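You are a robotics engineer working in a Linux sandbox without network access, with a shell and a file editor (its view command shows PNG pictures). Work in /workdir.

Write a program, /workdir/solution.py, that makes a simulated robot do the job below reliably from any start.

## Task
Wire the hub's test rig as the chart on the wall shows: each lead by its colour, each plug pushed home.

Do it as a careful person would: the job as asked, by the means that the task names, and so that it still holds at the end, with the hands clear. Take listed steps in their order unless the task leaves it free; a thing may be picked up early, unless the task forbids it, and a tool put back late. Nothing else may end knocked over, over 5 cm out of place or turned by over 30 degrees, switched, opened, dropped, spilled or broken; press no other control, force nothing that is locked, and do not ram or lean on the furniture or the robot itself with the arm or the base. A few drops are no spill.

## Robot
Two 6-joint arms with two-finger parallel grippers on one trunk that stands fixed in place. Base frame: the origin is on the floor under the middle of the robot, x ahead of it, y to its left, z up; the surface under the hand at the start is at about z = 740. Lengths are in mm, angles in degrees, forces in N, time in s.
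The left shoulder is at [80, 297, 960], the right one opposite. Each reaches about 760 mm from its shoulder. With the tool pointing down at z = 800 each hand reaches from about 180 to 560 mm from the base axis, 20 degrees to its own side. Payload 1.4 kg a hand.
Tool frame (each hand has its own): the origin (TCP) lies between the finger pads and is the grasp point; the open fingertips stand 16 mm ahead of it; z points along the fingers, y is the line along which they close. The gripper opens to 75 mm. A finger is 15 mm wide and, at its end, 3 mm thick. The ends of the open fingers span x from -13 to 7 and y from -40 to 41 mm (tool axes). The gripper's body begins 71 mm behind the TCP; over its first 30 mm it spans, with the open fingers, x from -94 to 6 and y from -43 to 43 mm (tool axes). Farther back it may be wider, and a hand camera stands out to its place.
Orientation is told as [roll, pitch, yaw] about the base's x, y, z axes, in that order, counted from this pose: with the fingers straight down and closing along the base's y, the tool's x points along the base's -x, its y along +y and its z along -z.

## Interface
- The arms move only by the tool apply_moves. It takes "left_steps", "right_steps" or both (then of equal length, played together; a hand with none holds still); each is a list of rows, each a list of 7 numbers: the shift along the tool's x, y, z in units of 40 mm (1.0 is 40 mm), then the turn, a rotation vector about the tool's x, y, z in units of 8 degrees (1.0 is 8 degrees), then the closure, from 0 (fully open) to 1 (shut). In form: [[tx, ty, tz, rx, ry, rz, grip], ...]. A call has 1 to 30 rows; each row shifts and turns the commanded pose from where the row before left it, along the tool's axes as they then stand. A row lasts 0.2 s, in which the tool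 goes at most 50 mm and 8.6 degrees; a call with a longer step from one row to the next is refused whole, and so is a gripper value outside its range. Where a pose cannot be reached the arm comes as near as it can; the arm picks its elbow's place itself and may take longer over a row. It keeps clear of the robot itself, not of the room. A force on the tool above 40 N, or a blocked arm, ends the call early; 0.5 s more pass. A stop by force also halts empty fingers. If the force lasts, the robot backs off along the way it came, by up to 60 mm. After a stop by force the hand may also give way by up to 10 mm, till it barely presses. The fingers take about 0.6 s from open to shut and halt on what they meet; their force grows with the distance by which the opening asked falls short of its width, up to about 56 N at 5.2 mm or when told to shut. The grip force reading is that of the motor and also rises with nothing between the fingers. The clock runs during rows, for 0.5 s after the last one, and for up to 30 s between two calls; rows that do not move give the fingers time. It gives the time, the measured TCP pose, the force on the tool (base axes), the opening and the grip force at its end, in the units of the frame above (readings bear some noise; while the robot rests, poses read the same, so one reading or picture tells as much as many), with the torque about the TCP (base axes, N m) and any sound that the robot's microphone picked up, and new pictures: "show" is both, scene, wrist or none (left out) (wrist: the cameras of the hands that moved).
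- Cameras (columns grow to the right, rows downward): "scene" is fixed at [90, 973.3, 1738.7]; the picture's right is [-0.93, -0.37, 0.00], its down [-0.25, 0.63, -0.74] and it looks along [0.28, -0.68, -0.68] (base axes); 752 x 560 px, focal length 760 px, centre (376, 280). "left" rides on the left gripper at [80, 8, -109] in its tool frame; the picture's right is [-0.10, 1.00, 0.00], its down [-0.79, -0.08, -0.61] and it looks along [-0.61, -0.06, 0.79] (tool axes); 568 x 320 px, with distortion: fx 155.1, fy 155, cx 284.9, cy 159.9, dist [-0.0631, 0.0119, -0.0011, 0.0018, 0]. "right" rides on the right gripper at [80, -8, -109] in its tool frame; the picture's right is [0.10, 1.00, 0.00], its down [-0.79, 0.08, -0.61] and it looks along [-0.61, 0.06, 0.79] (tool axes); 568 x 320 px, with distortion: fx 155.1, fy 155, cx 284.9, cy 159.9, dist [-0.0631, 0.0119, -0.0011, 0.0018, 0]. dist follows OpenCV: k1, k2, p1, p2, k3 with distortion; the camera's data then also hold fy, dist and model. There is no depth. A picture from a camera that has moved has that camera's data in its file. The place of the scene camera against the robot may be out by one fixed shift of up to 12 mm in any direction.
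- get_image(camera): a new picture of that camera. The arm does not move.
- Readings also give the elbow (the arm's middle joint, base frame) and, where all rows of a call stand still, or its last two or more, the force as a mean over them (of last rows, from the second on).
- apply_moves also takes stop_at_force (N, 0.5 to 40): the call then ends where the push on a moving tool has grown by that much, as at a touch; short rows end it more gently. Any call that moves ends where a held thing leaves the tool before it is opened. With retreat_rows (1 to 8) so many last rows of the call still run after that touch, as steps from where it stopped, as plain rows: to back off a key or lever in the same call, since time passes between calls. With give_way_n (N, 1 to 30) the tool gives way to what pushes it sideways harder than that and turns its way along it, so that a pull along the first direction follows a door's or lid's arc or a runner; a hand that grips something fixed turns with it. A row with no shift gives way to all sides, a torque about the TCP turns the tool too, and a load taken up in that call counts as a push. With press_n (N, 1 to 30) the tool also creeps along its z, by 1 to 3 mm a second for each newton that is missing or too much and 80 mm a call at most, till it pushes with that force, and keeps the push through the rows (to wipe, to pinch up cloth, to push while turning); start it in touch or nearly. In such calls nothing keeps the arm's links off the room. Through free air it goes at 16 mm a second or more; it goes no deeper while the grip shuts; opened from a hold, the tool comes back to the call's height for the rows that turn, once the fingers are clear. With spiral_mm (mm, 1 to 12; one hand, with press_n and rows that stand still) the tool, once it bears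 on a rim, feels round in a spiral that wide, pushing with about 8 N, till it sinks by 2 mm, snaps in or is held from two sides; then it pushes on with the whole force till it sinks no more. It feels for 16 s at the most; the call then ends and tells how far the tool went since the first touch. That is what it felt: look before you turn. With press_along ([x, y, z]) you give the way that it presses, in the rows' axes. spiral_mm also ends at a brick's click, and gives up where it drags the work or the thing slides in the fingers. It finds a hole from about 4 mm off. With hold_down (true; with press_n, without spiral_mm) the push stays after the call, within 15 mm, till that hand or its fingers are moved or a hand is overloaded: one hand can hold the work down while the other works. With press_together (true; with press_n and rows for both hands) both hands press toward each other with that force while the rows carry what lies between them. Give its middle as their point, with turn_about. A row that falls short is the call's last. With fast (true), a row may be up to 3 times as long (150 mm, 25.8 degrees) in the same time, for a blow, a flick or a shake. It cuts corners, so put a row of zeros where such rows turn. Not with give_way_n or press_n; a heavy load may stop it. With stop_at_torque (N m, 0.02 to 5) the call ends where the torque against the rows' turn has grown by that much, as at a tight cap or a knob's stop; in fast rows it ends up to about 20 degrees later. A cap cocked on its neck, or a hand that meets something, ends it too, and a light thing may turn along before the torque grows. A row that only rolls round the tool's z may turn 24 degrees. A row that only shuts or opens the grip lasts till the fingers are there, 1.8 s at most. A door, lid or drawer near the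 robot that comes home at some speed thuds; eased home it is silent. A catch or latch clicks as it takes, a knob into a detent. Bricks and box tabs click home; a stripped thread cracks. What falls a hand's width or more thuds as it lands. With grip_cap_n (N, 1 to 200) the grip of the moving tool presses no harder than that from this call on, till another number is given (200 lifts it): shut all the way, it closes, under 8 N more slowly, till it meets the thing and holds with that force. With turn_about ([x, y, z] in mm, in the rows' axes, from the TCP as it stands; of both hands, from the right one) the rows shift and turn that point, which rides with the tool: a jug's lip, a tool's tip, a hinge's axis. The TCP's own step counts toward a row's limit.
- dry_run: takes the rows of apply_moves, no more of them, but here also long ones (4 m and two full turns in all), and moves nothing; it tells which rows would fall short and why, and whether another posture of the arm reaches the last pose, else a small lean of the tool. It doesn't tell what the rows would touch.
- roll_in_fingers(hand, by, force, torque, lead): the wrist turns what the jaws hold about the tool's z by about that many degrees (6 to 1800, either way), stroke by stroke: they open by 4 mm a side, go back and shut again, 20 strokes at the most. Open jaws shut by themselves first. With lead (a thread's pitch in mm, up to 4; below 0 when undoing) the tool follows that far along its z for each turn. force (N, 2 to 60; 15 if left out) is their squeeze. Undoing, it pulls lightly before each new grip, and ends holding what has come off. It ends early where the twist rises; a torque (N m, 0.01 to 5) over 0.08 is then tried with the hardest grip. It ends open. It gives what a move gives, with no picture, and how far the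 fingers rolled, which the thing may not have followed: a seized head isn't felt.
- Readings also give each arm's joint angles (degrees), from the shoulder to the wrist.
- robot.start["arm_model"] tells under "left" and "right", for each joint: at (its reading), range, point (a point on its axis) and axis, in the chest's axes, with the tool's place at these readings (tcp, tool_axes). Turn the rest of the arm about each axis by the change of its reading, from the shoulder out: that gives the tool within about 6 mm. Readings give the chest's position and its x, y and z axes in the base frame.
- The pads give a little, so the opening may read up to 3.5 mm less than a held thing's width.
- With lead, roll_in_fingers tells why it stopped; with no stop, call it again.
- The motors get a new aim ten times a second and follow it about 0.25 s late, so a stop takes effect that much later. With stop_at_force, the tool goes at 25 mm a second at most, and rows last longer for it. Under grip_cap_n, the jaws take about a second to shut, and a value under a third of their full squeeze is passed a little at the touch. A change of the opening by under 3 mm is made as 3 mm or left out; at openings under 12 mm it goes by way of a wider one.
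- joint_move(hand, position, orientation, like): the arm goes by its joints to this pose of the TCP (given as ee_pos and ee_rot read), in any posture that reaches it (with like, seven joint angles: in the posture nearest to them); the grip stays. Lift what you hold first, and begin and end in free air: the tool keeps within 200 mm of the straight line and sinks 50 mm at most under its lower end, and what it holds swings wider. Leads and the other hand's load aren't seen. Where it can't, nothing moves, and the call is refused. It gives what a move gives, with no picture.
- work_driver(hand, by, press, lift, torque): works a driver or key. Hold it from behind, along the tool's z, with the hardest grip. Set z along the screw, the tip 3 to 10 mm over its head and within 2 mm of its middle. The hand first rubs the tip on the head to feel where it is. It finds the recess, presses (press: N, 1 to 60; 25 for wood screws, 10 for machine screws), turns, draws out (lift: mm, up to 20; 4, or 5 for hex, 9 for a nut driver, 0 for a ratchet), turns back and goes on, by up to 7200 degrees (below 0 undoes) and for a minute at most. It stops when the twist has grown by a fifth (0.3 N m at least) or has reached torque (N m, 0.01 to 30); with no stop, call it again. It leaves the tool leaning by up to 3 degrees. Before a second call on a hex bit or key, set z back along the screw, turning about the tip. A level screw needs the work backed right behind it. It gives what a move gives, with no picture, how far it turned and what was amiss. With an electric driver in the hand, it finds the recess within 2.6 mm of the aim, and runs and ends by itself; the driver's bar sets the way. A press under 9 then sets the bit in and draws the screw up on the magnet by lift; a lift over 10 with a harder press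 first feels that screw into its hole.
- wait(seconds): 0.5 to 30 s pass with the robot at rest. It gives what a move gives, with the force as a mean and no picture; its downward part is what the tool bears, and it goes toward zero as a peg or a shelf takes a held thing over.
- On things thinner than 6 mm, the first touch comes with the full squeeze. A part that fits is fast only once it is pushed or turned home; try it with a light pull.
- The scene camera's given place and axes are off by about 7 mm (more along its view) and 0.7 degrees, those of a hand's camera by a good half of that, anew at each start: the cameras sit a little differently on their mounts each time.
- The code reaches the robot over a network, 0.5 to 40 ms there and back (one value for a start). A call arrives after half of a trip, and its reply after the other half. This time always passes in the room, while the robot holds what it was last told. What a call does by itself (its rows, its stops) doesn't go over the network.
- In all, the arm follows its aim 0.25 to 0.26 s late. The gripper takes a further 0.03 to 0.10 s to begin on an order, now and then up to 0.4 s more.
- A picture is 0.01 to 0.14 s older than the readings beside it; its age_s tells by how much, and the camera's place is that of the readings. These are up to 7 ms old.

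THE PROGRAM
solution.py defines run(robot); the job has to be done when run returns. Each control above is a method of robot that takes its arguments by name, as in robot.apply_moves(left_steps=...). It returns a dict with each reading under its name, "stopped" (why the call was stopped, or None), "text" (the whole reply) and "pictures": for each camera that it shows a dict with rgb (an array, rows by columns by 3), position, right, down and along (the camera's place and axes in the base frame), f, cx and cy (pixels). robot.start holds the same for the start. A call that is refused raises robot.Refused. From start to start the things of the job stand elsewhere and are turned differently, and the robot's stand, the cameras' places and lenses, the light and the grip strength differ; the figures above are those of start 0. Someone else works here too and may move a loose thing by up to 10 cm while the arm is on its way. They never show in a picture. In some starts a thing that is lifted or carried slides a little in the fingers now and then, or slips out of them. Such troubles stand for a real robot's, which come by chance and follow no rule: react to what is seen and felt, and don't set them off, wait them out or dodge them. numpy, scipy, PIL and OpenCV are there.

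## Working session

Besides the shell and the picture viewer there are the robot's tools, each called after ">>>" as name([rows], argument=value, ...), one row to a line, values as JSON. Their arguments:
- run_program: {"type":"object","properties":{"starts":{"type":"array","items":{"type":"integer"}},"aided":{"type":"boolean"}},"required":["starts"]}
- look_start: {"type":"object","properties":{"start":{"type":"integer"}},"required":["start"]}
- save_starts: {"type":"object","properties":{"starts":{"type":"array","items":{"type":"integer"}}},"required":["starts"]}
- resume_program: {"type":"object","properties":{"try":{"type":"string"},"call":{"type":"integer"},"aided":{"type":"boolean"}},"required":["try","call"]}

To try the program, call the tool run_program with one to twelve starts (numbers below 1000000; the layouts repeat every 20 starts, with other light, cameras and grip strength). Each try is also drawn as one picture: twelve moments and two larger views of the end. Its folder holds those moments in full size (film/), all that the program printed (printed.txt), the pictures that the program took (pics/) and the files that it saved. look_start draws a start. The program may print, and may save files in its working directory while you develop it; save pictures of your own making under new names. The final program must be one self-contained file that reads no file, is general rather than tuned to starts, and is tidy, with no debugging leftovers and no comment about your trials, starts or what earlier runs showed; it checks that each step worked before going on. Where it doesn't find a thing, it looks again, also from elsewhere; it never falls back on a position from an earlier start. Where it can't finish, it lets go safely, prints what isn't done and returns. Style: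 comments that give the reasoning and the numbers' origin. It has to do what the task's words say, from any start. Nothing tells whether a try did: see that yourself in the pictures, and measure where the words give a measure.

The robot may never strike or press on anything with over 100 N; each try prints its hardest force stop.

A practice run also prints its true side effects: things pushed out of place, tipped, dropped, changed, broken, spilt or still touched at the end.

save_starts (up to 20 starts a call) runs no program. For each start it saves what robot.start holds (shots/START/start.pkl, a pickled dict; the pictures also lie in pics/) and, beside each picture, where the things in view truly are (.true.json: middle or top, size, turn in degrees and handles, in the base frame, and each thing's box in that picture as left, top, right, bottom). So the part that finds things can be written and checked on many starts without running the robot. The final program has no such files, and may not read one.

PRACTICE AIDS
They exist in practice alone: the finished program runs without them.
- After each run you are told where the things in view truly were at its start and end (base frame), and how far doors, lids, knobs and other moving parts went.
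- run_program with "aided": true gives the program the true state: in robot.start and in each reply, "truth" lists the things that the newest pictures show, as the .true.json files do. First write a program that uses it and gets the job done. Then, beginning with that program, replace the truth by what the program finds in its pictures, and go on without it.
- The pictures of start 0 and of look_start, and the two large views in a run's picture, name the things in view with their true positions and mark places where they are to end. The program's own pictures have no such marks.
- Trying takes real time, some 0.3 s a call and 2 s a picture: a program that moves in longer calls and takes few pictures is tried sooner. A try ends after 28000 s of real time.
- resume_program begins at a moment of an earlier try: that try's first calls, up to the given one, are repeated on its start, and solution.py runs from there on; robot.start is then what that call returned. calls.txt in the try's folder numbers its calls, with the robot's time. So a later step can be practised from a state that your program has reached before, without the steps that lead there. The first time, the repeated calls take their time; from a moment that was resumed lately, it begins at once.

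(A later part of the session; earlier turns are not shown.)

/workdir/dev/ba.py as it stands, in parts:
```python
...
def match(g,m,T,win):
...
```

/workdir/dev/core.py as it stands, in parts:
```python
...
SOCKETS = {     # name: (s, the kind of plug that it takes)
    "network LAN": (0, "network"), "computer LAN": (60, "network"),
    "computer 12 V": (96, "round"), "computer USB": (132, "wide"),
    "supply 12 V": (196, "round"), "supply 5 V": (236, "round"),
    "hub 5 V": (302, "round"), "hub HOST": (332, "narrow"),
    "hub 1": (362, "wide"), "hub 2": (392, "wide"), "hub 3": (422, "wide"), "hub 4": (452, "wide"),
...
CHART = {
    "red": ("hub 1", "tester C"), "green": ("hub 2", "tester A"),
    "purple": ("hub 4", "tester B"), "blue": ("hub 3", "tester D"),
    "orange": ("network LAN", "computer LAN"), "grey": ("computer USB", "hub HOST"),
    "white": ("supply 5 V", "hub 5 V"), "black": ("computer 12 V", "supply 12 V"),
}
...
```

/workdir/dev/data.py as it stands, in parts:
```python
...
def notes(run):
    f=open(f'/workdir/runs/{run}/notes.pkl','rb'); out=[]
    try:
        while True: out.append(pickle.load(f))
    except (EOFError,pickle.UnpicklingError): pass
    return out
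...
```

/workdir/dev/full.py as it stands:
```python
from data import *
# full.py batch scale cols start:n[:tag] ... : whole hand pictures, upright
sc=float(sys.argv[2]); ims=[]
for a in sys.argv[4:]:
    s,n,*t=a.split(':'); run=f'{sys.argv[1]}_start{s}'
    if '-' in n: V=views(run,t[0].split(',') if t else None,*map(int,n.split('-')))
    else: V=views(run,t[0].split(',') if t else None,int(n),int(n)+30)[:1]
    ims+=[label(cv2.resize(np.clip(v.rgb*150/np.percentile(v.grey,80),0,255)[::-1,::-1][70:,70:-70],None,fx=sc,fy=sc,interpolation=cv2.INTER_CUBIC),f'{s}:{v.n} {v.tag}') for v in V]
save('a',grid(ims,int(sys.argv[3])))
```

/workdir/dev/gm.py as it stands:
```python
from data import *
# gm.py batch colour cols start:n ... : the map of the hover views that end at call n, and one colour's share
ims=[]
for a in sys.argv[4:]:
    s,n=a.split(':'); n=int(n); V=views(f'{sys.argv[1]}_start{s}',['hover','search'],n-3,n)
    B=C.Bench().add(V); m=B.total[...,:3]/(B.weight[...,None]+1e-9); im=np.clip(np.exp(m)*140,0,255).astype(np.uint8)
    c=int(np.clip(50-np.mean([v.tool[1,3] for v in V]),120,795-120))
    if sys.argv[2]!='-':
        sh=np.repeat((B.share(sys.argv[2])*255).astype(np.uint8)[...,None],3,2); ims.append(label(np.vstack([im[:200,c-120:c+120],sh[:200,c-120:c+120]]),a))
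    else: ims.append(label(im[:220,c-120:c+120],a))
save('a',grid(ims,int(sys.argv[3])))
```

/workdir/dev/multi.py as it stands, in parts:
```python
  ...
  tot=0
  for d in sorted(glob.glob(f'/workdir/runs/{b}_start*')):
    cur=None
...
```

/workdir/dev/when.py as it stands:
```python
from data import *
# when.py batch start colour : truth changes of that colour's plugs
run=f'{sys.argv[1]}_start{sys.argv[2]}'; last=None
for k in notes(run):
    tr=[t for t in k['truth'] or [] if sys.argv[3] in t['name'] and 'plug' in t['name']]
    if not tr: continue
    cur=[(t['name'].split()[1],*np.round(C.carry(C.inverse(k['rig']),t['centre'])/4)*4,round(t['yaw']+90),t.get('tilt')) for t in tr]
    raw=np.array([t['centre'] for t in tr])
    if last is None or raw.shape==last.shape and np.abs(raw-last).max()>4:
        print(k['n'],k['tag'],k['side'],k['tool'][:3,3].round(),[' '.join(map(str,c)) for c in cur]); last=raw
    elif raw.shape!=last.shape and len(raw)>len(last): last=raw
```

View /workdir/dev/a.png

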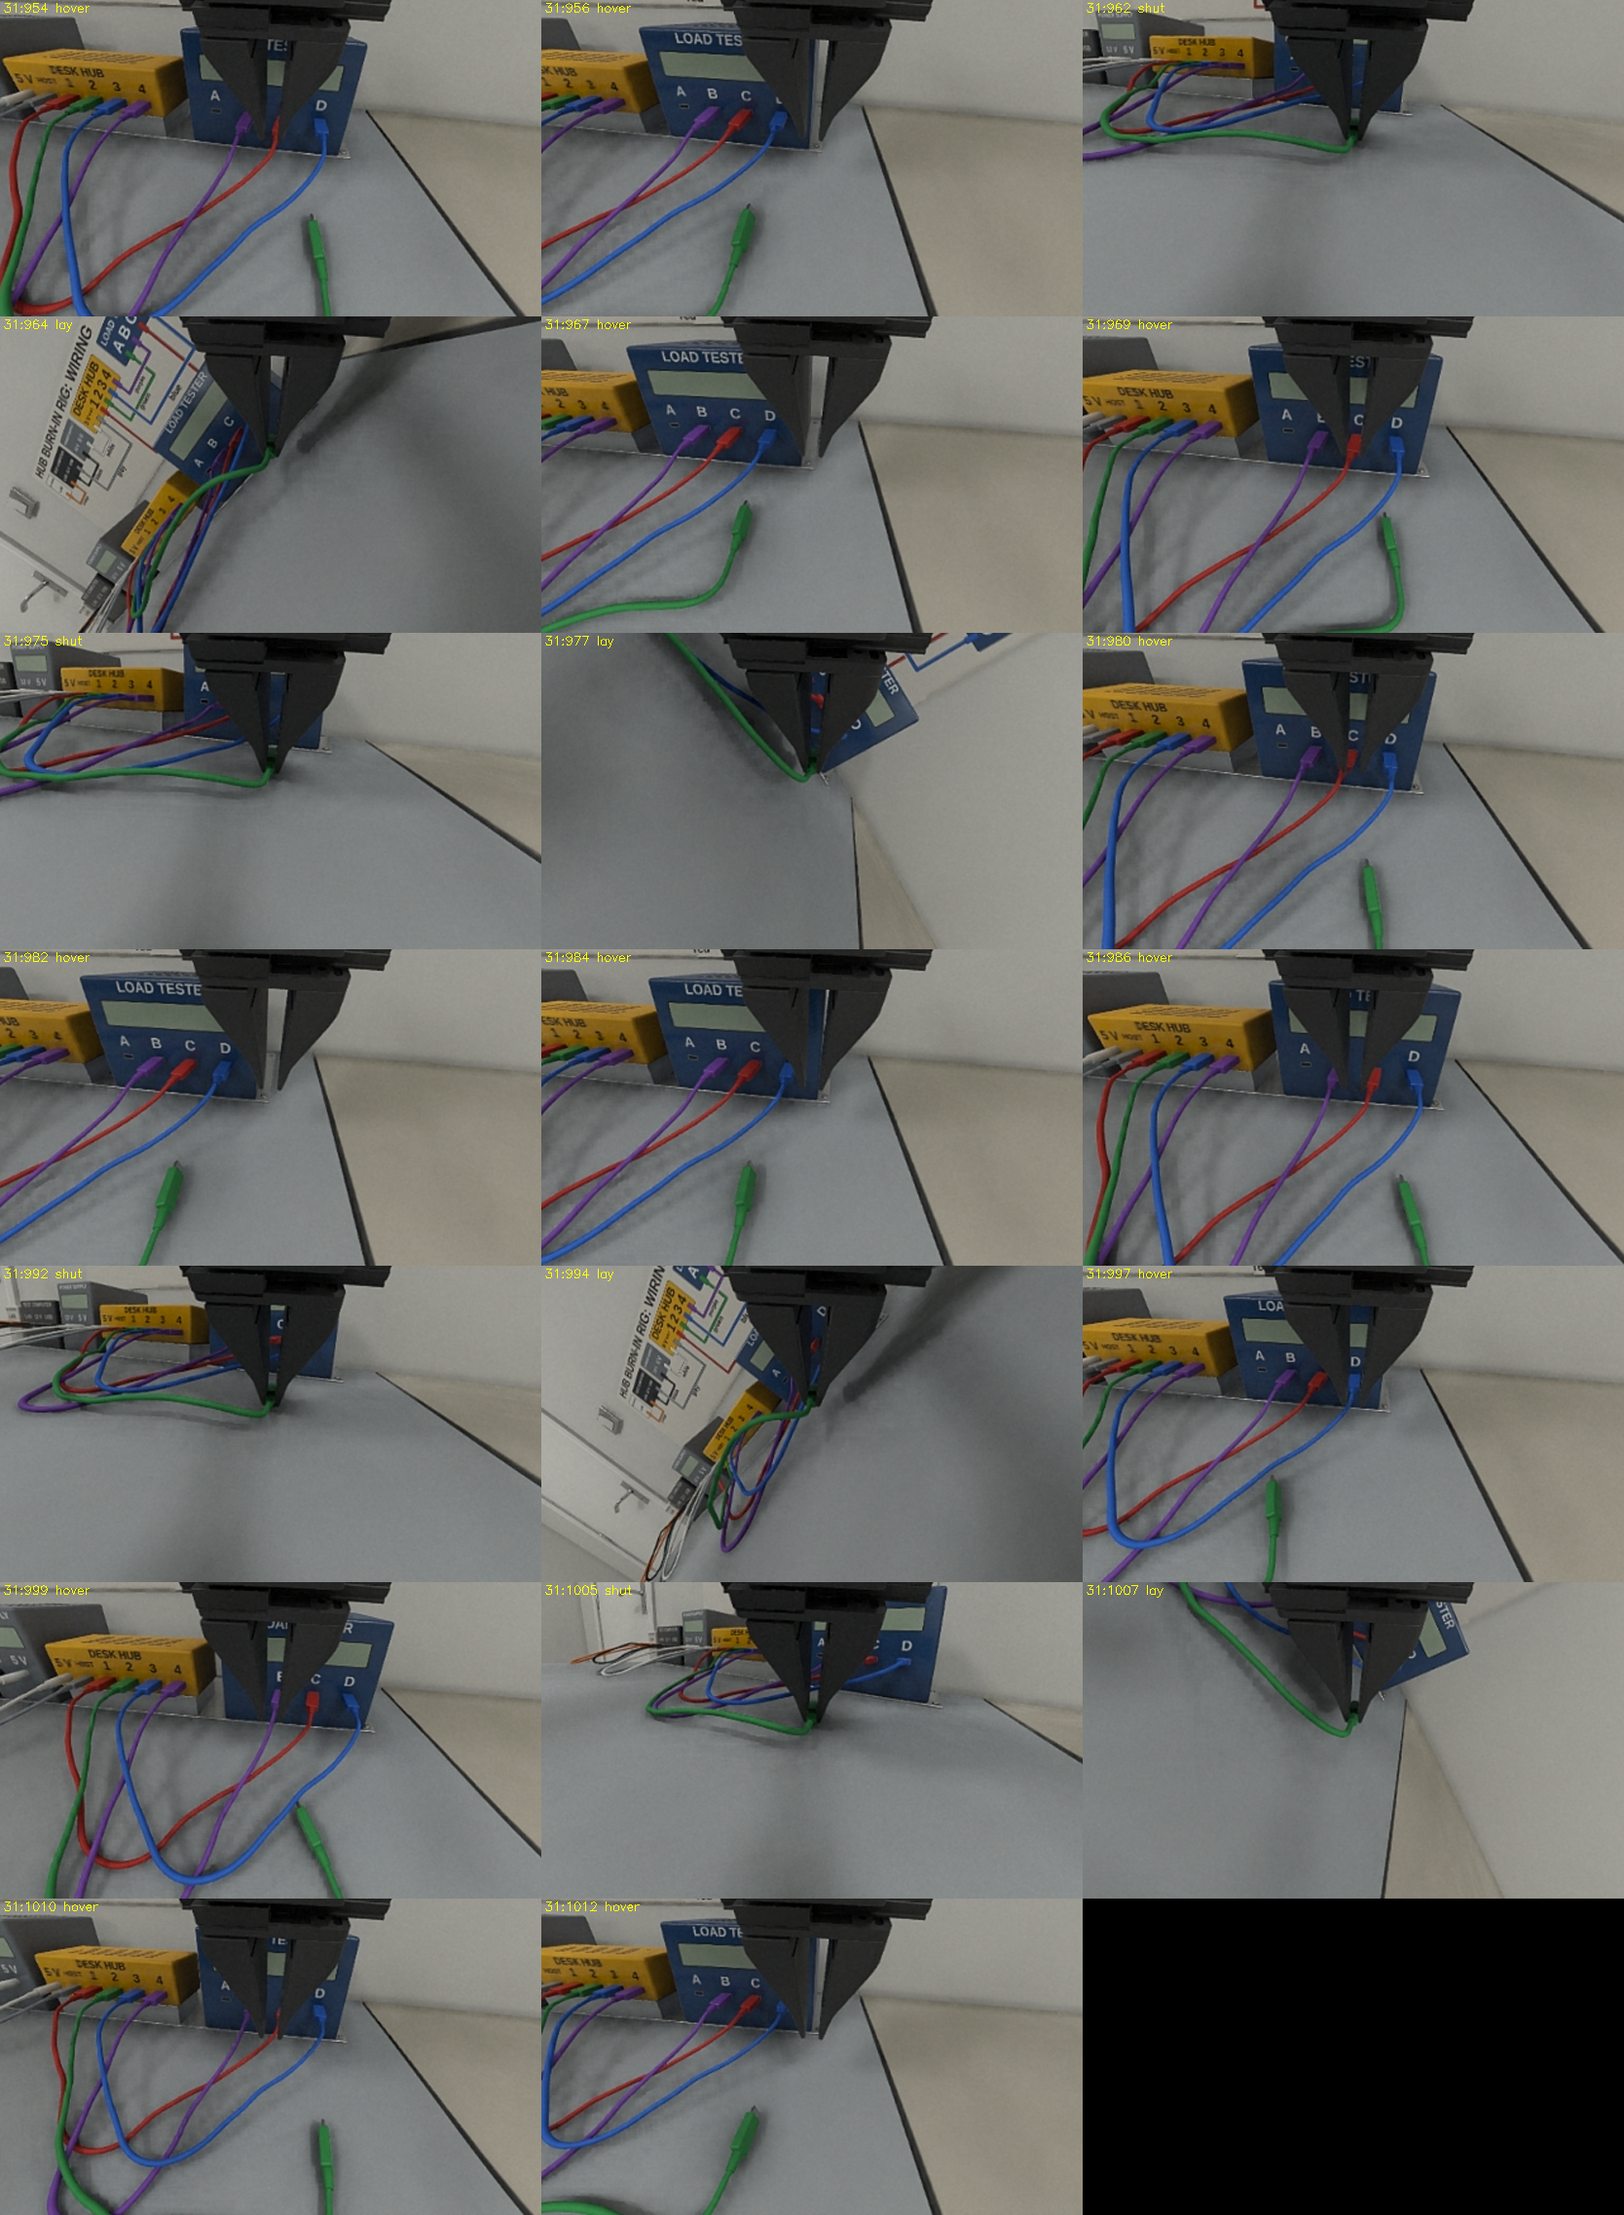

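```bash
cd /workdir && python3 dev/story.py 022 20 33 23 28 32 38 21 36 27 | grep -v -E "^[0-9]+ [a-zA-Z0-9]+/? \([-0-9,]+\) [LR] g[0-9.]+ (t )*(tp )*tpP+!L? DONE@[0-9]+$" | cut -c1-170
```

```text
== 20
38 hub4/ (-87,-573,-1) ROOM:red4 R[-13/25] c1.1 g14.8 >(-99,-580,-1)
76 tC (-23,-524,-1)
80 hub4/ (-100,-572,-63) ROOM:red18 R[-13/25] c2.0 g14.7 >(-120,-579,-35)^
95 tC (-22,-529,-32) R HIGH
105 tC (-22,-529,-32) R c1.2 HIGH
115 tC (-22,-530,-32) R[-92/25] c1.4 g0.0 >(-39,-519,-32)
222 hub4/ (-149,-535,113) R[-13/25r] c1.6~ g0.0h3
236 hub4/ (-142,-615,-93) R[-56/25r] c1.6 g2.2 >(-80,-629,-55)
251 hub4/ (-129,-557,125) R[-13/25r] c1.8~ g0.0h3
265 hub4/ (-109,-639,-86) R[-13/25] c1.3 g14.7 >(-65,-665,-20)
278 hub4/ (-70,-670,-43)
280 LIFT (-164 25 True 0.76 [-181.32 -526.4   -82.52]) (27 27) g0.0 LAND ([-103.   -621.6   -26.59] [-110.   -582.5    -6.15]) [-247.79 -521.6   -30.28]
328 tB (-146,-583,-87) R[-13/25r] c1.2 g11.2 >(-110,-605,-55)
341 tB (-114,-606,-73) R[-13/25] c1.0~ g11.2 >(-80,-593,-20)
356 tB (-95,-603,-61) R~ g11.3 tp tp tpP! DONE@501
433 tD (-147,-694,-84) R[-56/25] c1.4 g0.3 >(-80,-641,-20)
533 sup5V/ (-29,-312,-17) ROOM:grey37 L[-13/25] c0.9 g8.6 >(-106,-326,-17)
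671 pc12V (-32,-29,-32)
675 LIFT (-164 25 False 1.93 [-174.06    8.06   72.61]) (25) g0.7 LAND ([-110. -138.    0.]) [-248.92 -184.89  -24.87]
701 pc12V/ (-81,-187,-5)
703 LIFT (-188 25 True 0.74 [-247.68 -209.1    84.68]) (27 24) g1.3 LAND ([-80.   -90.    -5.32] [ -76.91 -123.34   -4.8 ]) [-246.81 -109.39  -24.87]
752 pc12V (-96,-66,53) L g8.5 t FAIL(g8.5) w6 >(-65,-96,0)^
774 pc12V (-65,-83,42) L g8.6 tpP! DONE@948 END 16 969.70
== 33
38 hub4/ (-48,-566,-12) ROOM:red37 R[-13/25] c1.0 g14.8 >(-113,-573,-12)
51 tA/ (-43,-398,27) ROOM:red4 R[-13/25] c1.0 g14.8 >(-50,-306,29)
64 tA/ (-42,-397,31) ROOM:red43 R[-13/25] c0.9 g11.2 >(-50,-341,31)
273 netLAN/ (-98,-86,-3) L g11.1 >(-65,-16,-3)
308 pcLAN (-73,-117,-79) L c0.8 g13.2 t tp tp tp tpPP!L DONE@415
480 sup12V/ (-140,-111,-89)
482 LIFT (-116 25 False 0.96 [-146.19 -148.66   87.63]) (10 23) g0.0 LAND ([-150.56 -159.26  -83.82] [-150.    -82.     83.82]) [-153.77 -196.37  -21.  ]
508 sup12V/ (-137,-106,-87)
510 LIFT (-128 25 True 1.02 [-147.5  -160.37   89.57]) (10 21) g1.4 LAND ([-151.55 -162.86  -85.37] [-150.    -90.     85.37]) [-160.8  -210.72  -30.28]
542 pc12V/ (-175,-150,-13)
544 LIFT (-164 10 False 0.79 [-271.33 -205.54   47.77]) (5 25) g0.0 LAND ([-173.62  -77.29   26.44] [-110.   -138.    -26.44]) [-211.98 -180.68  -26.31]
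609 sup12V (-181,-223,-148) L[-13/25r] c3.2 g8.5 >(-185,-196,-85)^
624 sup12V (-200,-196,-146) L[-13/25r] c0.9 g8.5 >(-95,-136,-85)
637 sup12V (-90,-174,-104) L[-44/25r] c1.2 g1.7 >(-79,-125,-104)
650 sup12V (-75,-151,-102) L[-44/25r] c1.2 HIGH
660 sup12V (-75,-154,-102) L[-56/25r] c1.3~ g1.7 >(-77,-134,-104)
675 sup12V (-78,-148,-107) L[-68/25r] c1.4 HIGH
687 PULL pc12VTrue8.30 w6 tpP! DONE@806
719 sup12V (-254,-173,-164) L[-13/10r] c0.9 g8.5 >(-185,-160,-85)
732 sup12V (-190,-160,-104) L[-13/25r] c0.9 g8.7 >(-80,-220,-85)^
745 sup12V (-81,-216,-86) L g8.3 tpP! DONE@879 END 16 900.40
== 23
38 tA/ (-99,-417,-7) ROOM:red15 R[-13/25] c1.0 g11.3 >(-113,-403,-7)
298 sup5V/ (-83,-300,6) ROOM:grey19 L[-13/25] c1.0 g8.5 >(-113,-314,6)
339 pcUSB (-10,-183,-60) NOGRASP
345 pcUSB (-10,-183,-60) L[-44/40] c1.5 HIGH
357 pcUSB (-18,-183,-60) L[-44/40] c1.6 HIGH
369 pcUSB (-18,-182,-56) L[-56/25] c1.5 g0.0 >(-80,-144,-20)
394 pcUSB (-188,-190,-118) L[-13/25r] c1.1 g15.0 >(-155,-132,-85)
407 pcUSB (-166,-133,-120) L[-13/25r] c1.0 g15.0 >(-110,-144,-85)
422 PULL hubHOSTTrue11.30 w6 w11 tpP! DONE@504
452 pcUSB (-193,-213,8) L[-13/25] c1.1 g15.0 >(-80,-179,8)
547 pc12V (-60,-41,6)
549 LIFT (-176 25 False 0.67 [-231.08  -45.9   -54.26]) (27) g1.6 LAND ([-110. -138.    0.]) [-283.94 -119.55  -30.28]
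589 pc12V (-119,-85,-8) L c0.7~ g0.0
603 sup12V/ (-119,-111,-20)
605 LIFT (-128 10 False 1.00 [-241.84 -100.2    21.54]) (22 20) g1.8 LAND ([-120.   -146.    -15.52] [-127.16  -95.96    5.64]) [-245.75 -147.29  -30.57]
641 pc12V (-115,-147,10) L c0.7~ g17.9
665 sup12V (-115,-146,7) L[-68/25] c1.3 g1.8 >(-135,-147,7)
678 sup12V/ (-117,-146,16) L[-44/25] c1.4 g1.8 >(-80,-196,16)^
691 sup12V/ (-83,-191,22)
693 LIFT (-152 25 False 0.74 [-220.52 -255.24   27.86]) (24 25) g0.2 LAND ([-140.   -154.      3.69] [-168.91  -80.48   32.63]) [-289.33 -172.3   -21.  ]
729 sup12V (-195,-172,-157) L[-13/25r] c1.6 g8.5 >(-95,-136,-85)
769 pc12V (-137,-94,79) L g8.5 tpP! DONE@886 END 16 907.10
== 28
38 hub4/ (-95,-541,4) ROOM:red24 R[-13/25] c1.1 g14.8 >(-127,-555,4)
51 tA/ (-81,-435,-5) ROOM:red10 R[-13/25] c1.0 g14.8 >(-64,-283,-5)
68 tA/ (-82,-436,-22) ROOM:red42 R[-13/25] c1.0 g11.1 >(-71,-338,-22)
124 tA/ (-68,-333,-11) R c0.9 g11.1h3 >(-80,-367,-11)
189 hub4/ (-138,-508,128)
191 LIFT (-164 -5 False 0.80 [-215.96 -452.62  -25.8 ]) (6 27) g1.5 LAND ([-164.07 -598.47 -156.27] [-100.   -590.5     4.89]) [-236.61 -659.64  -32.  ]
250 tB (-159,-570,-94) R[-13/25r] c1.1 g11.1 >(-125,-581,-55)
401 sup5V/ (-40,-310,-4) ROOM:grey32 L[-13/25] c1.0 g8.1 >(-113,-317,-4)
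519 sup12V/ (-31,-114,1) L[-44/25] c1.4 g1.1 >(-65,-208,1)^
532 sup12V/ (-62,-213,-4)
534 LIFT (-188 25 True 0.67 [-204.6  -130.87 -123.63]) (27 27) g0.4 LAND ([-100.   -218.     -3.63] [-77.26 -85.45  24.36]) [-241.38 -135.17  -21.  ]
564 sup12V/ (-123,-172,20)
568 LIFT (-128 -5 False 1.17 [-207.51 -108.24    9.24]) (24 27) g1.1 LAND ([-130.9  -140.52   19.82] [-100.   -122.    -35.76]) [-213.97  -76.9   -32.  ]
618 pc12V (-140,-65,49) L g8.1 tpP! DONE@717 END 16 738.10
== 32
38 hub4/ (-96,-554,-5) ROOM:red14 R[-13/25] c1.0 g14.8 >(-113,-568,-5)
51 tA/ (-35,-417,6) ROOM:red19 R[-13/25] c0.9 g14.7 >(-50,-312,9)
64 tA/ (-35,-416,6) ROOM:red55 R[-13/25] c1.0 g11.1 >(-50,-346,6)
314 sup5V/ (-53,-242,-27) ROOM:grey54 L[-13/25] c0.9 g8.3 >(-85,-376,-27)
331 sup5V/ (-50,-237,5) ROOM:grey86 L[-13/25] c0.9 g8.3 >(-50,-342,5)
345 pcUSB/ (-136,-308,1) L c0.9 g14.8h4 >(-80,-238,1)
360 pcUSB/ (-73,-235,7)
364 sup5V/ (-25,-327,-42) ROOM:grey35 L c1.0 g8.3 >(-50,-355,-35)
406 hubHOST (-141,-379,-68) R[-13/25] c0.9 g11.1 >(-65,-272,-20)
447 sup5V/ (-50,-362,-55)
449 LIFT (-164 10 False 0.73 [-180.6  -267.81  -61.98]) (14 27) g1.7 LAND ([-106.74 -329.92   -5.54] [-100.   -357.      5.54]) [-261.75 -368.11  -26.31]
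477 sup5V/ (-113,-329,-15) L~ g8.6 tpP! DONE@583
536 pc12V (-49,-30,-14)
540 LIFT (-44 25 False 3.88 [-91.38 -19.47 -10.78]) (5) g1.5 LAND ([-110. -138.    0.]) [-160.74 -138.67  -30.28]
588 pc12V (-66,-141,37) L c1.4 g8.6 t FAIL(g8.5) w6 >(-65,-96,0)^
612 pc12V (-66,-82,39) L g8.3 tpP! DONE@724 <656  the force on the tool>P | 658 AGAIN supply 5 V True 8.50 END 16 759.10
== 38
113 hub2 (-104,-382,51) L c1.2 g14.8 tpPP!L DONE@166
150 tB (-108,-499,-3)
154 LIFT (-140 10 False 0.85 [-245.44 -484.35  -21.3 ]) (25) g1.6 LAND ([-110.  -582.5    0. ]) [-251.17 -575.44  -30.57]
180 hub4/ (-122,-539,4) R c0.6 g14.8 tpP! DONE@236
364 sup5V/ (-138,-388,59)
366 LIFT (-176 25 True 0.66 [-240.88 -528.61  122.39]) (27 27) g1.6 LAND ([-108.64 -340.3     7.26] [-120.   -325.     -7.26]) [-280.4  -339.85  -30.28]
394 sup5V/ (-120,-306,0) L c0.7 g17.9
416 hub5V (-111,-311,-2) L g18.1
436 hub5V (-107,-313,1) L[-56/25] c1.3 g1.4 >(-80,-338,1)
503 sup12V/ (-74,-35,11)
505 LIFT (-128 25 False 0.99 [-200.23  -58.18   16.62]) (22 20) g1.0 LAND ([-110.   -138.     -0.97] [-108.8   -99.58    0.97]) [-236.43 -135.09  -21.  ]
557 pc12V (-112,-112,70) L g8.5 tpP! DONE@660 <600  the arm was blocked; >P | 602 AGAIN supply 5 V True 8.60 END 16 694.80
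== 21
38 hub4/ (-69,-557,-13) ROOM:red32 R[-13/25] c1.0 g14.8 >(-120,-564,-13)
51 tA/ (-101,-425,2) ROOM:red19 R[-13/25] c1.0 g11.1 >(-127,-418,2)
339 sup5V/ (-73,-315,-7) ROOM:grey15 L[-13/25] c0.9 g8.5 >(-106,-322,-7)
477 sup12V/ (-168,-56,-18)
481 LIFT (-80 10 False 1.24 [-236.95    8.15  -20.71]) (15 15) g2.2 LAND ([-114.62 -136.42    0.07] [-120.    -98.     -0.07]) [-202.74  -96.49  -30.57]
531 pc12V (-150,-51,91) L[-13/25] c1.0~ g8.5 >(-80,-96,20)
546 pc12V (-76,-92,40) L~ g8.5 tp tpPP!L DONE@630 END 16 650.30
== 36
38 hub4/ (-106,-562,13)
264 netLAN/ (-185,-174,-5) L[-13/25] c0.9 g13.0 >(-80,-104,-5)
336 sup5V/ (-42,-309,-16) ROOM:grey35 R[-13/25] c0.9 g8.6 >(-120,-316,-16)
352 pcUSB/ (-116,-206,26) L c0.9 HIGH
390 pcUSB (-115,-205,31) L c1.2 g14.8 tpP! DONE@460
418 sup5V/ (-109,-314,-55)
420 LIFT (-188 25 True 0.61 [-244.48 -222.71 -123.5 ]) (27 27) g0.4 LAND ([-124.33 -327.16  -10.73] [-110.   -349.     10.73]) [-283.77 -362.74  -30.28]
470 hub5V (-132,-402,-77) R[-13/25] c0.9 g8.6 >(-80,-344,-20)
508 sup12V/ (-176,-76,0) L[-13/25] c0.9 g8.3 >(-95,-134,0)
523 sup12V/ (-95,-133,1)
525 LIFT (-176 25 True 0.70 [-274.75 -151.19  100.5 ]) (27 27) g0.0 LAND ([ -98.06 -108.63    1.05] [-170.     6.    43.5]) [-278.73 -119.74  -30.28]
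576 pc12V (-141,-56,72) L g8.3 tpP! DONE@671 END 16 691.80
== 27
296 sup5V/ (-112,-289,-29) ROOM:grey25 R[-13/25] c0.9 g8.6 >(-78,-366,-29)
370 hub5V (-99,-344,-34) R c0.8 g8.6 t tpP! DONE@448
400 sup5V (-125,-380,-110) R[-13/25r] c0.9~ g8.6 >(-95,-370,-55)
415 sup5V (-96,-378,-76) R[-13/25] c0.9 g8.4 >(-65,-344,-20)
457 sup12V/ (-117,-13,85)
459 LIFT (-176 25 False 0.68 [-186.73 -164.18   -1.83]) (27 27) g2.1 LAND ([-120.   -138.     10.47] [-112.44  -98.04  -10.47]) [-285.69 -103.55  -30.28]
519 pc12V (-116,-97,50) L g8.6 tpP! DONE@615 END 16 635.90
```

```bash
cd /workdir/dev && python3 gm.py 022 - 5 31:64 31:81 31:137 31:169 31:203 31:244 31:284 31:301 31:335 31:364
```

```text
(no output)
```

View /workdir/dev/a.png

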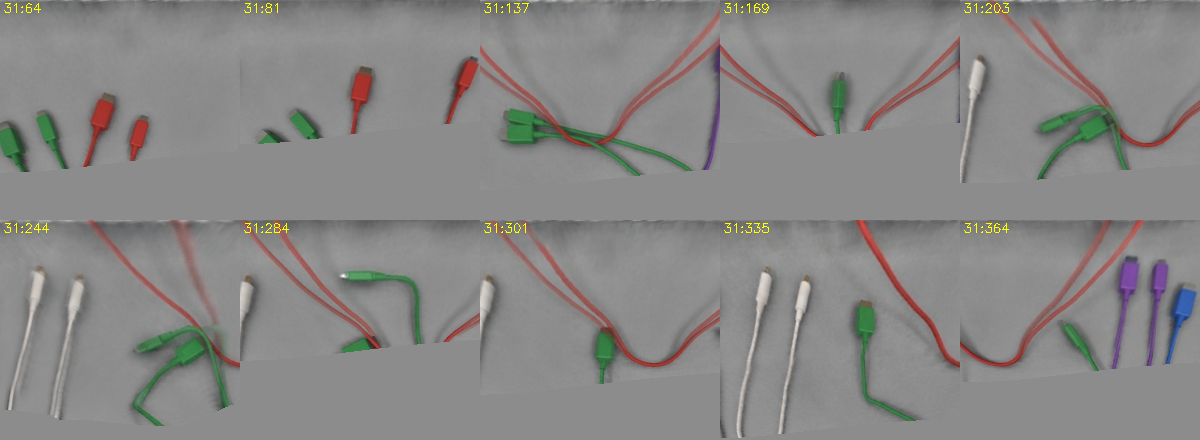

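```bash
cd /workdir/dev && grep INSPECT ../runs/022_start29/out.txt | cut -c1-200; python3 full.py 022 1.9 2 29:700-732:inspect
```

```text
731 INSPECT hub 1 [0.3  0.31] [ 0.14 -0.23 -0.39 -0.25  0.46  0.08] ()
731 INSPECT tester C [-0.   -0.03] [-0.47  0.42  0.33  1.3  -1.43  0.23] ()
731 INSPECT tester A [ 0.02  0.01 -0.01  0.02] [-0.71  0.45  0.28 -0.57 -0.68  0.52] ((wide (527.00 -105.00 789.00) 0.00 88) (narrow (526.00 -246.00 788.00) 0.00 90))
731 INSPECT hub 2 [0.37 0.39] [-0.18  0.22 -0.2  -0.87  2.58  0.73] ((wide (527.00 -105.00 789.00) 0.00 88) (narrow (526.00 -246.00 788.00) 0.00 90))
731 INSPECT tester B [-0.06 -0.02] [-0.39  0.43  0.14  0.54 -0.84  0.32] ()
731 INSPECT hub 4 [0.27 0.47] [-0.61  0.29 -0.04  1.03  0.22  0.51] ()
731 INSPECT tester D [-0.02 -0.02 -0.03] [-1.48  0.57  0.32  0.73 -3.3   0.42] ()
731 INSPECT hub 3 [0.4  0.51 0.41] [-0.2   0.18 -0.43  0.29  0.75  0.7 ] ()
731 INSPECT network LAN [0.45 0.54] [-0.1  -0.18 -0.43 -0.06  0.66  1.12] ((network (530.00 287.00 788.00) 0.00 90) (network (529.00 227.00 788.00) 0.00 91))
731 INSPECT computer LAN [-0.05 -0.05] [-0.75 -0.07  0.02  0.44 -1.95  0.66] ((network (530.00 287.00 788.00) 0.00 90) (network (529.00 227.00 788.00) 0.00 91))
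731 INSPECT hub HOST [-0.12  0.07  0.3 ] [-0.58  0.59 -0.54 -0.69 -0.69 -5.6 ] ((wide (527.00 155.00 788.00) 0.00 91) (narrow (526.00 -43.00 787.00) -7.00 92))
731 INSPECT computer USB [0.03 0.18 0.1 ] [-0.91 -0.14  0.53 -0.99 -2.7  -0.54] ((wide (527.00 155.00 788.00) 0.00 91) (narrow (526.00 -43.00 787.00) -7.00 92))
731 INSPECT hub 5 V [-0.09 -0.14] [-2.76  0.16  0.97  0.47 -1.36 -3.48] ((round (528.00 51.00 788.00) -1.00 90) (round (526.00 -14.00 788.00) -3.00 89))
731 INSPECT supply 5 V [-0.12 -0.28 -0.22] [-2.84 -0.02  0.65 -0.48 -1.84 -1.58] ((round (528.00 51.00 788.00) -1.00 90) (round (526.00 -14.00 788.00) -3.00 89))
731 INSPECT computer 12 V [-0.21 -0.2  -0.21] [ 3.79 -0.05  0.96 -0.27  0.07 -0.5 ] ((round (528.00 191.00 788.00) 0.00 90) (round (528.00 91.00 788.00) 1.00 91))
731 INSPECT supply 12 V [0.47 0.48] [ 0.46 -0.16  0.03 -0.05 -0.97 -0.24] ((round (528.00 191.00 788.00) 0.00 90) (round (528.00 91.00 788.00) 1.00 91))
```

View /workdir/dev/a.png

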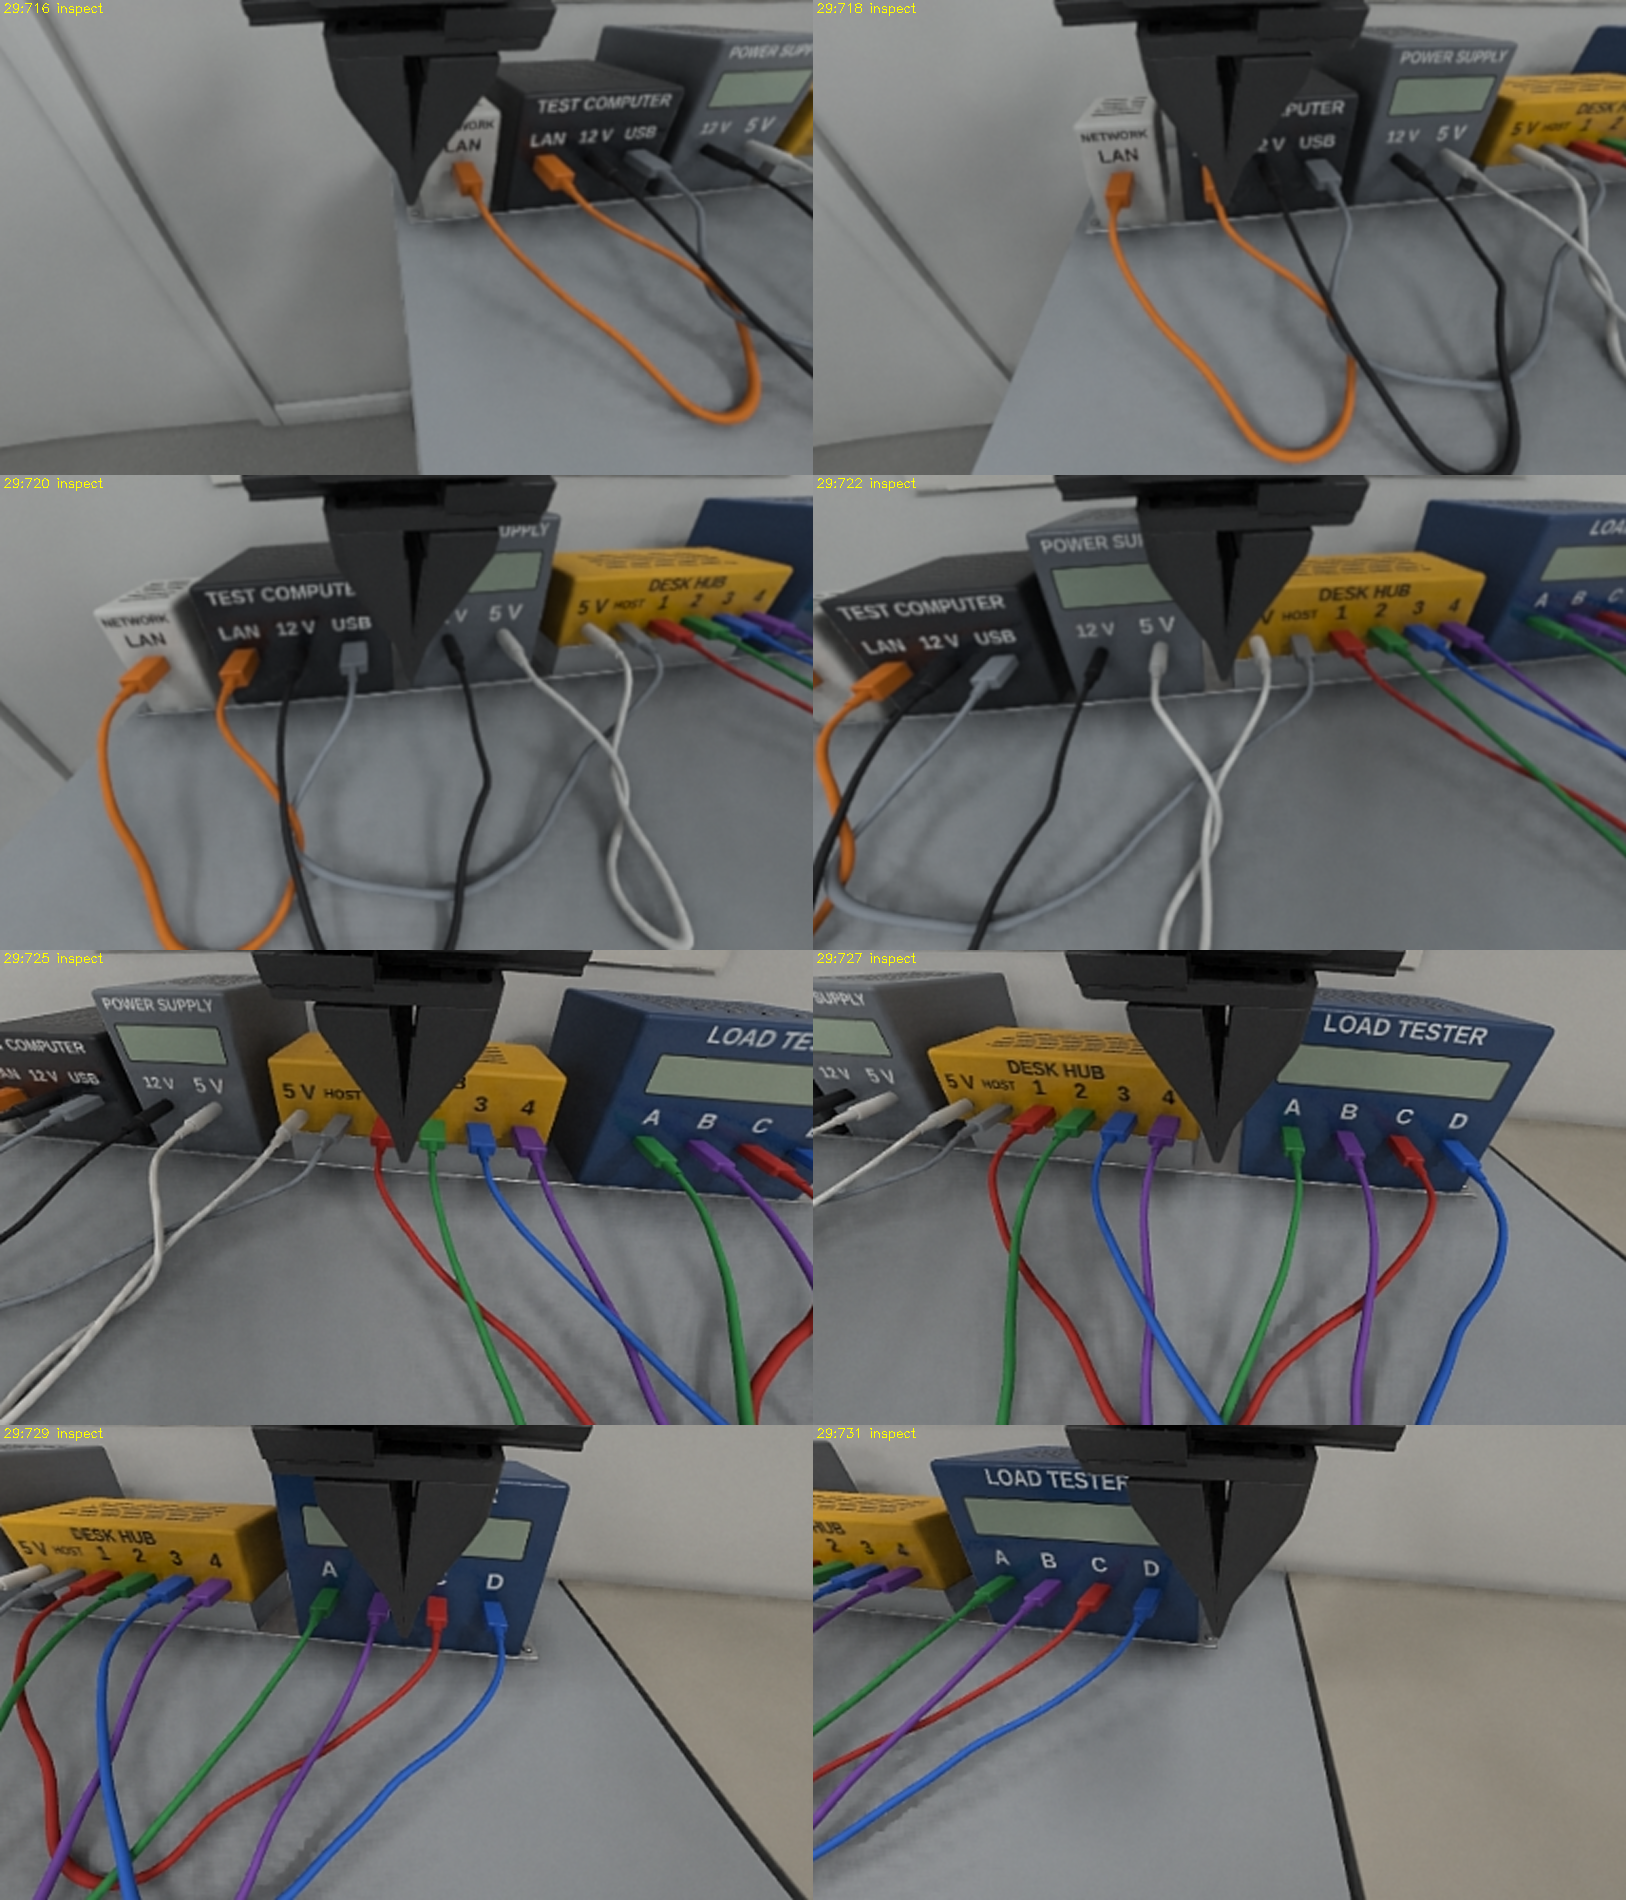

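```bash
cd /workdir && python3 dev/when.py 022 29 white | tail -32; python3 dev/when.py 022 29 grey | tail -12; cat dev/pulls.py; ls runs/022_start29; head -5 runs/022_start29/calls.txt; grep -h -o -E "[a-z]*(pop|snap|thud|click)[a-z]*" runs/02*_start*/out.txt | sort | uniq -c
```

```text
3 survey left [-131. -120.  120.] ['round -124.0 -288.0 -44.0 15 90', 'round -116.0 -332.0 -44.0 3 87']
59 lay right [ -71. -299.  -20.] ['round -124.0 -292.0 -40.0 -1 90', 'round -120.0 -328.0 -40.0 -6 90']
136 far right [ -49. -532.   31.] ['round -112.0 -332.0 -40.0 -8 90', 'round -120.0 -344.0 -40.0 -4 90']
420 hover right [ -54. -285.   33.] ['round -116.0 -336.0 -36.0 -21 90', 'round -120.0 -348.0 -36.0 -4 90']
483 hover left [ -70. -350.   32.] ['round -108.0 -328.0 -40.0 -15 90', 'round -112.0 -340.0 -40.0 -9 90']
503 down left [-127. -343.  -31.] ['round -108.0 -324.0 -40.0 -14 90', 'round -112.0 -340.0 -40.0 -8 90']
507 far left [ -57. -302.   28.] ['round -84.0 -324.0 -40.0 -63 90', 'round -40.0 -300.0 20.0 -1 90']
509 standoff left [ -42. -299.    8.] ['round -64.0 -340.0 -40.0 -66 90', 'round -28.0 -296.0 -0.0 0 88']
515 touch left [ -33. -302.   12.] ['round -56.0 -344.0 -40.0 -68 90', 'round -16.0 -300.0 4.0 0 90']
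519 push left [ -24. -302.   12.] ['round -48.0 -348.0 -40.0 -71 90', 'round -8.0 -300.0 4.0 0 90']
547 shut left [-137. -225.  -30.] ['round -44.0 -360.0 -40.0 -66 90', 'round -8.0 -300.0 4.0 -3 93']
549 lay left [-171. -233.    9.] ['round -52.0 -352.0 -36.0 -58 72', 'round -8.0 -296.0 4.0 -10 88']
552 hover left [-103. -291.   29.] ['round -48.0 -360.0 -40.0 -61 90', 'round -12.0 -300.0 4.0 -4 89']
567 lay right [-112. -318.  -20.] ['round -96.0 -356.0 -32.0 -60 78', 'round -20.0 -304.0 8.0 -4 89']
571 hover left [ -53. -313.   32.] ['round -100.0 -364.0 -40.0 270 90', 'round -12.0 -300.0 4.0 -3 89']
581 far left [ -47. -238.   38.] ['round -36.0 -236.0 32.0 -1 92', 'round -12.0 -300.0 4.0 -3 89']
583 standoff left [ -35. -234.    9.] ['round -24.0 -232.0 0.0 -1 88', 'round -12.0 -300.0 4.0 -3 89']
589 probe left [ -27. -236.   11.] ['round -16.0 -232.0 4.0 0 92', 'round -12.0 -300.0 4.0 -3 89']
591 push left [ -21. -236.   11.] ['round -8.0 -232.0 4.0 1 92', 'round -12.0 -300.0 4.0 -3 89']
387 push left [ -29. -132.   14.] ['wide -12.0 -128.0 4.0 -2 86', 'narrow -140.0 -216.0 -44.0 -67 90']
404 lay right [ -95. -292.  -22.] ['wide -16.0 -132.0 8.0 0 91', 'narrow -96.0 -296.0 -28.0 -19 91']
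407 hover right [ -54. -256.   32.] ['wide -16.0 -132.0 8.0 0 91', 'narrow -112.0 -276.0 -40.0 -66 90']
417 lay right [ -85. -323.  -21.] ['wide -16.0 -132.0 8.0 0 91', 'narrow -84.0 -324.0 -28.0 -20 90']
420 hover right [ -54. -285.   33.] ['wide -16.0 -132.0 8.0 0 91', 'narrow -100.0 -296.0 -40.0 -61 90']
430 lay right [ -84. -267.  -22.] ['wide -16.0 -132.0 8.0 0 91', 'narrow -84.0 -268.0 -28.0 -21 89']
433 hover right [ -59. -222.   37.] ['wide -16.0 -132.0 8.0 0 91', 'narrow -88.0 -268.0 -40.0 -47 90']
443 far right [ -48. -327.   31.] ['wide -20.0 -132.0 8.0 0 91', 'narrow -44.0 -328.0 24.0 0 90']
445 standoff right [ -38. -335.   11.] ['wide -20.0 -132.0 8.0 0 91', 'narrow -32.0 -336.0 4.0 0 87']
454 touch right [ -30. -332.   13.] ['wide -20.0 -132.0 8.0 0 91', 'narrow -24.0 -332.0 8.0 0 90']
458 push right [ -24. -332.   13.] ['wide -20.0 -132.0 8.0 0 91', 'narrow -20.0 -332.0 8.0 0 91']
533 down left [ -67. -319.  -25.] ['wide -12.0 -128.0 4.0 0 91', 'narrow -12.0 -328.0 -0.0 0 105']
from data import *
import re
col={s:c for c,ss in C.CHART.items() for s in ss}
for s in sys.argv[2:]:
    run=f'{sys.argv[1]}_start{s}'; N=notes(run)
    for l in open(f'/workdir/runs/{run}/out.txt'):
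        m=re.match(r'(\d+) PULL (.*) True',l)
        if not m: continue
        n=int(m[1]); c=col[m[2]]; out=[]
        for k in [k for k in N if k['n']>=n-1][:8]:
            tr=[C.carry(C.inverse(k['rig']),t['centre']) for t in k['truth'] or [] if c in t['name'] and 'plug' in t['name']]
            if len(tr)==2:
                p=max(tr,key=lambda p:np.linalg.norm(p-k['tool'][:3,3])); out.append(f"{k['tag'][:4]}{k['tool'][:3,3].round().astype(int).tolist() if k['tag']=='pull' and 0 else ''}{p.round().astype(int).tolist()}".replace(' ',''))
        if out: print(s,n,c,m[2],' '.join(out))
calls.txt
film
film.png
notes.pkl
out.txt
pics
printed.txt
solution.py
1 3.6 s apply_moves
2 5.1 s apply_moves
3 5.2 s get_image
4 6.5 s apply_moves
5 6.5 s get_image
      3 pop
    497 snap
     25 snappop
```

```bash
cd /workdir/dev && cat data.py | head -40; cat > dist.py <<'E'
from data import *
import re,glob
col={s:c for c,ss in C.CHART.items() for s in ss}
NOM={'wide':527.4,'narrow':526,'round':528,'network':529.4}
for b in sys.argv[1].split(','):
  for d in sorted(glob.glob(f'/workdir/runs/{b}_start*')):
    run=d.split('/')[-1]; N=notes(run); L=open(d+'/out.txt').read().split('\n')
    ev=[(int(m[1]),m[2],m[3]) for l in L if (m:=re.match(r'(\d+) (DONE|PULL) (.*?) (\d+ \d+\.\d+|True.*)$',l))]
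    y0=round((N[-1]['rig'][1,3]-37)/50)*50+37
    for n,w,sock in ev:
        if w!='DONE': continue
        end=min([k for k,w2,s2 in ev if s2==sock and k>n]+[9999]); kind=C.SOCKETS[sock][1]; y=y0-C.SOCKETS[sock][0]; out=[]; last=None; base=None
        for k in N:
            if not n<k['n']<end-4: continue
            T=[t for t in k['truth'] or [] if col[sock] in t['name'] and 'plug' in t['name'] and kind in t['name']]
            if not T: continue
            t=min(T,key=lambda t:abs(t['centre'][1]-y)+abs(t['centre'][2]-788))
            if len(T)<(2 if kind in('round','network') else 1) and abs(t['centre'][1]-y)>10: continue
            x=t['centre'][0]; x=x-NOM[kind]+(50 if x<500 else 0); s=(round(x),round(t['centre'][1]-y),round(t['centre'][2]-788))
            bad=x<-1.2 or abs(s[1])>1 or abs(s[2])>1
            if bad and s!=last: out.append(f"{k['n']}{k['tag'][:4]}{s}".replace(' ',''))
            if not bad and last is not None: out.append(f"{k['n']}ok")
            last=s if bad else None
        if out: print(run,sock,n,*out[:7],'...',out[-1] if len(out)>7 else '')
E
python3 dist.py 020,021,022
```

```text
import sys,pickle,json,glob,os; sys.path.insert(0,'/workdir/dev')
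import numpy as np, cv2
import core as C
np.set_printoptions(precision=2,suppress=True,linewidth=190)
def notes(run):
    f=open(f'/workdir/runs/{run}/notes.pkl','rb'); out=[]
    try:
        while True: out.append(pickle.load(f))
    except (EOFError,pickle.UnpicklingError): pass
    return out
def files(run): return sorted((f for f in glob.glob(f'/workdir/runs/{run}/pics/*.png') if 'scene' not in f and int(os.path.basename(f).split('_')[0])>0),key=lambda f:int(os.path.basename(f).split('_')[0]))
def views(run,tags=None,lo=0,hi=1e9):
    N=notes(run); Fs=files(run); out=[]
    for k,f in zip(N,Fs):
        if (tags is None or k['tag'] in tags) and lo<=k['n']<=hi:
            p=json.load(open(f[:-3]+'json')); p['rgb']=cv2.imread(f)[...,::-1]
            v=C.View(p); v.__dict__.update(k); out.append(v)
    return out
def save(name,rgb): cv2.imwrite('/workdir/dev/'+name+'.png',np.clip(rgb,0,255).astype(np.uint8)[...,::-1])
def crop(v,P,w=84,h=56,sc=3.4,img=None):
    u=v.project(P); return cv2.resize(cv2.getRectSubPix(v.rgb if img is None else img,(w,h),tuple(map(float,u)))[::-1,::-1],None,fx=sc,fy=sc,interpolation=cv2.INTER_CUBIC)
def grid(ims,cols):
    ims=list(ims)
    while len(ims)%cols: ims.append(0*ims[0])
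    return np.vstack([np.hstack(ims[i:i+cols]) for i in range(0,len(ims),cols)])
def label(im,t):
    im=np.ascontiguousarray(np.clip(im,0,255).astype(np.uint8)); cv2.putText(im,t,(3,12),0,0.42,(255,255,0),1); return im
020_start0 computer USB 550 681down(0,0,-2) 685ok ... 
020_start11 supply 5 V 856 886push(0,0,-2) ... 
020_start18 supply 5 V 703 705hove(-3,-1,1) 732hove(-3,-1,0) 915shut(-3,0,0) 917ok 920push(-3,0,1) 922ok ... 
020_start7 computer 12 V 621 639lay(-1,-5,-1) 642hove(-2,-1,-1) ... 
020_start9 network LAN 442 896stan(18,-17,-38) 898stan(20,-15,-39) 903touc(-28,-18,-39) 905back(-29,-17,-39) 913touc(-27,-20,-39) 915back(-28,-19,-39) 922touc(-25,-22,-39) ... 963insp(-9,-5,-42)
020_start9 computer LAN 476 478hove(-1,0,1) 578stan(-1,0,0) 876down(-2,0,0) 880shut(-2,0,-1) 882far(-2,-4,0) 886stan(-2,-5,0) 888stan(-27,-13,-23) ... 963insp(4,14,-37)
020_start9 computer USB 586 884stan(0,0,-2) 886stan(0,0,-3) 888stan(0,0,-2) 896ok ... 
020_start9 computer 12 V 849 867lay(-1,-2,-1) 870ok 896stan(-1,-3,-1) 898stan(-1,-2,-1) 903touc(-1,-3,-1) 905back(-1,-2,-1) 913touc(-1,-3,-1) ... 963ok
021_start0 network LAN 57 173down(0,1,-3) 175down(-1,1,-3) 177shut(-1,1,-1) 243pull(-1,1,0) ... 
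021_start0 computer USB 116 331down(0,0,-2) 335ok 354down(0,0,-2) 360ok ... 
021_start13 computer LAN 139 319down(0,0,-2) 321down(0,1,-3) 323shut(-1,1,-1) 336down(0,1,-2) 340hove(-1,1,-1) 348down(0,1,-2) 352ok ... 
021_start18 computer 12 V 214 257down(-1,0,-4) 261hove(-2,-1,-1) 273lay(-2,-1,1) 375lay(-2,-1,0) ... 
021_start8 computer USB 301 309down(0,0,-2) 311ok ... 
022_start28 tester C 99 351down(-1,6,0) ... 
022_start29 hub HOST 458 531abov(0,0,-2) 533down(0,0,-5) 537hove(0,2,-1) ... 
022_start29 hub 5 V 519 549lay(-1,3,1) 552hove(-2,1,0) ... 
022_start33 computer USB 422 654down(0,0,-2) 658ok ... 
022_start33 computer 12 V 605 645lay(-1,2,0) 648ok 654down(-1,1,-3) 658ok 664down(-1,0,-4) 668shut(-1,0,-3) 670ok ... 681down(-1,1,-5)
```

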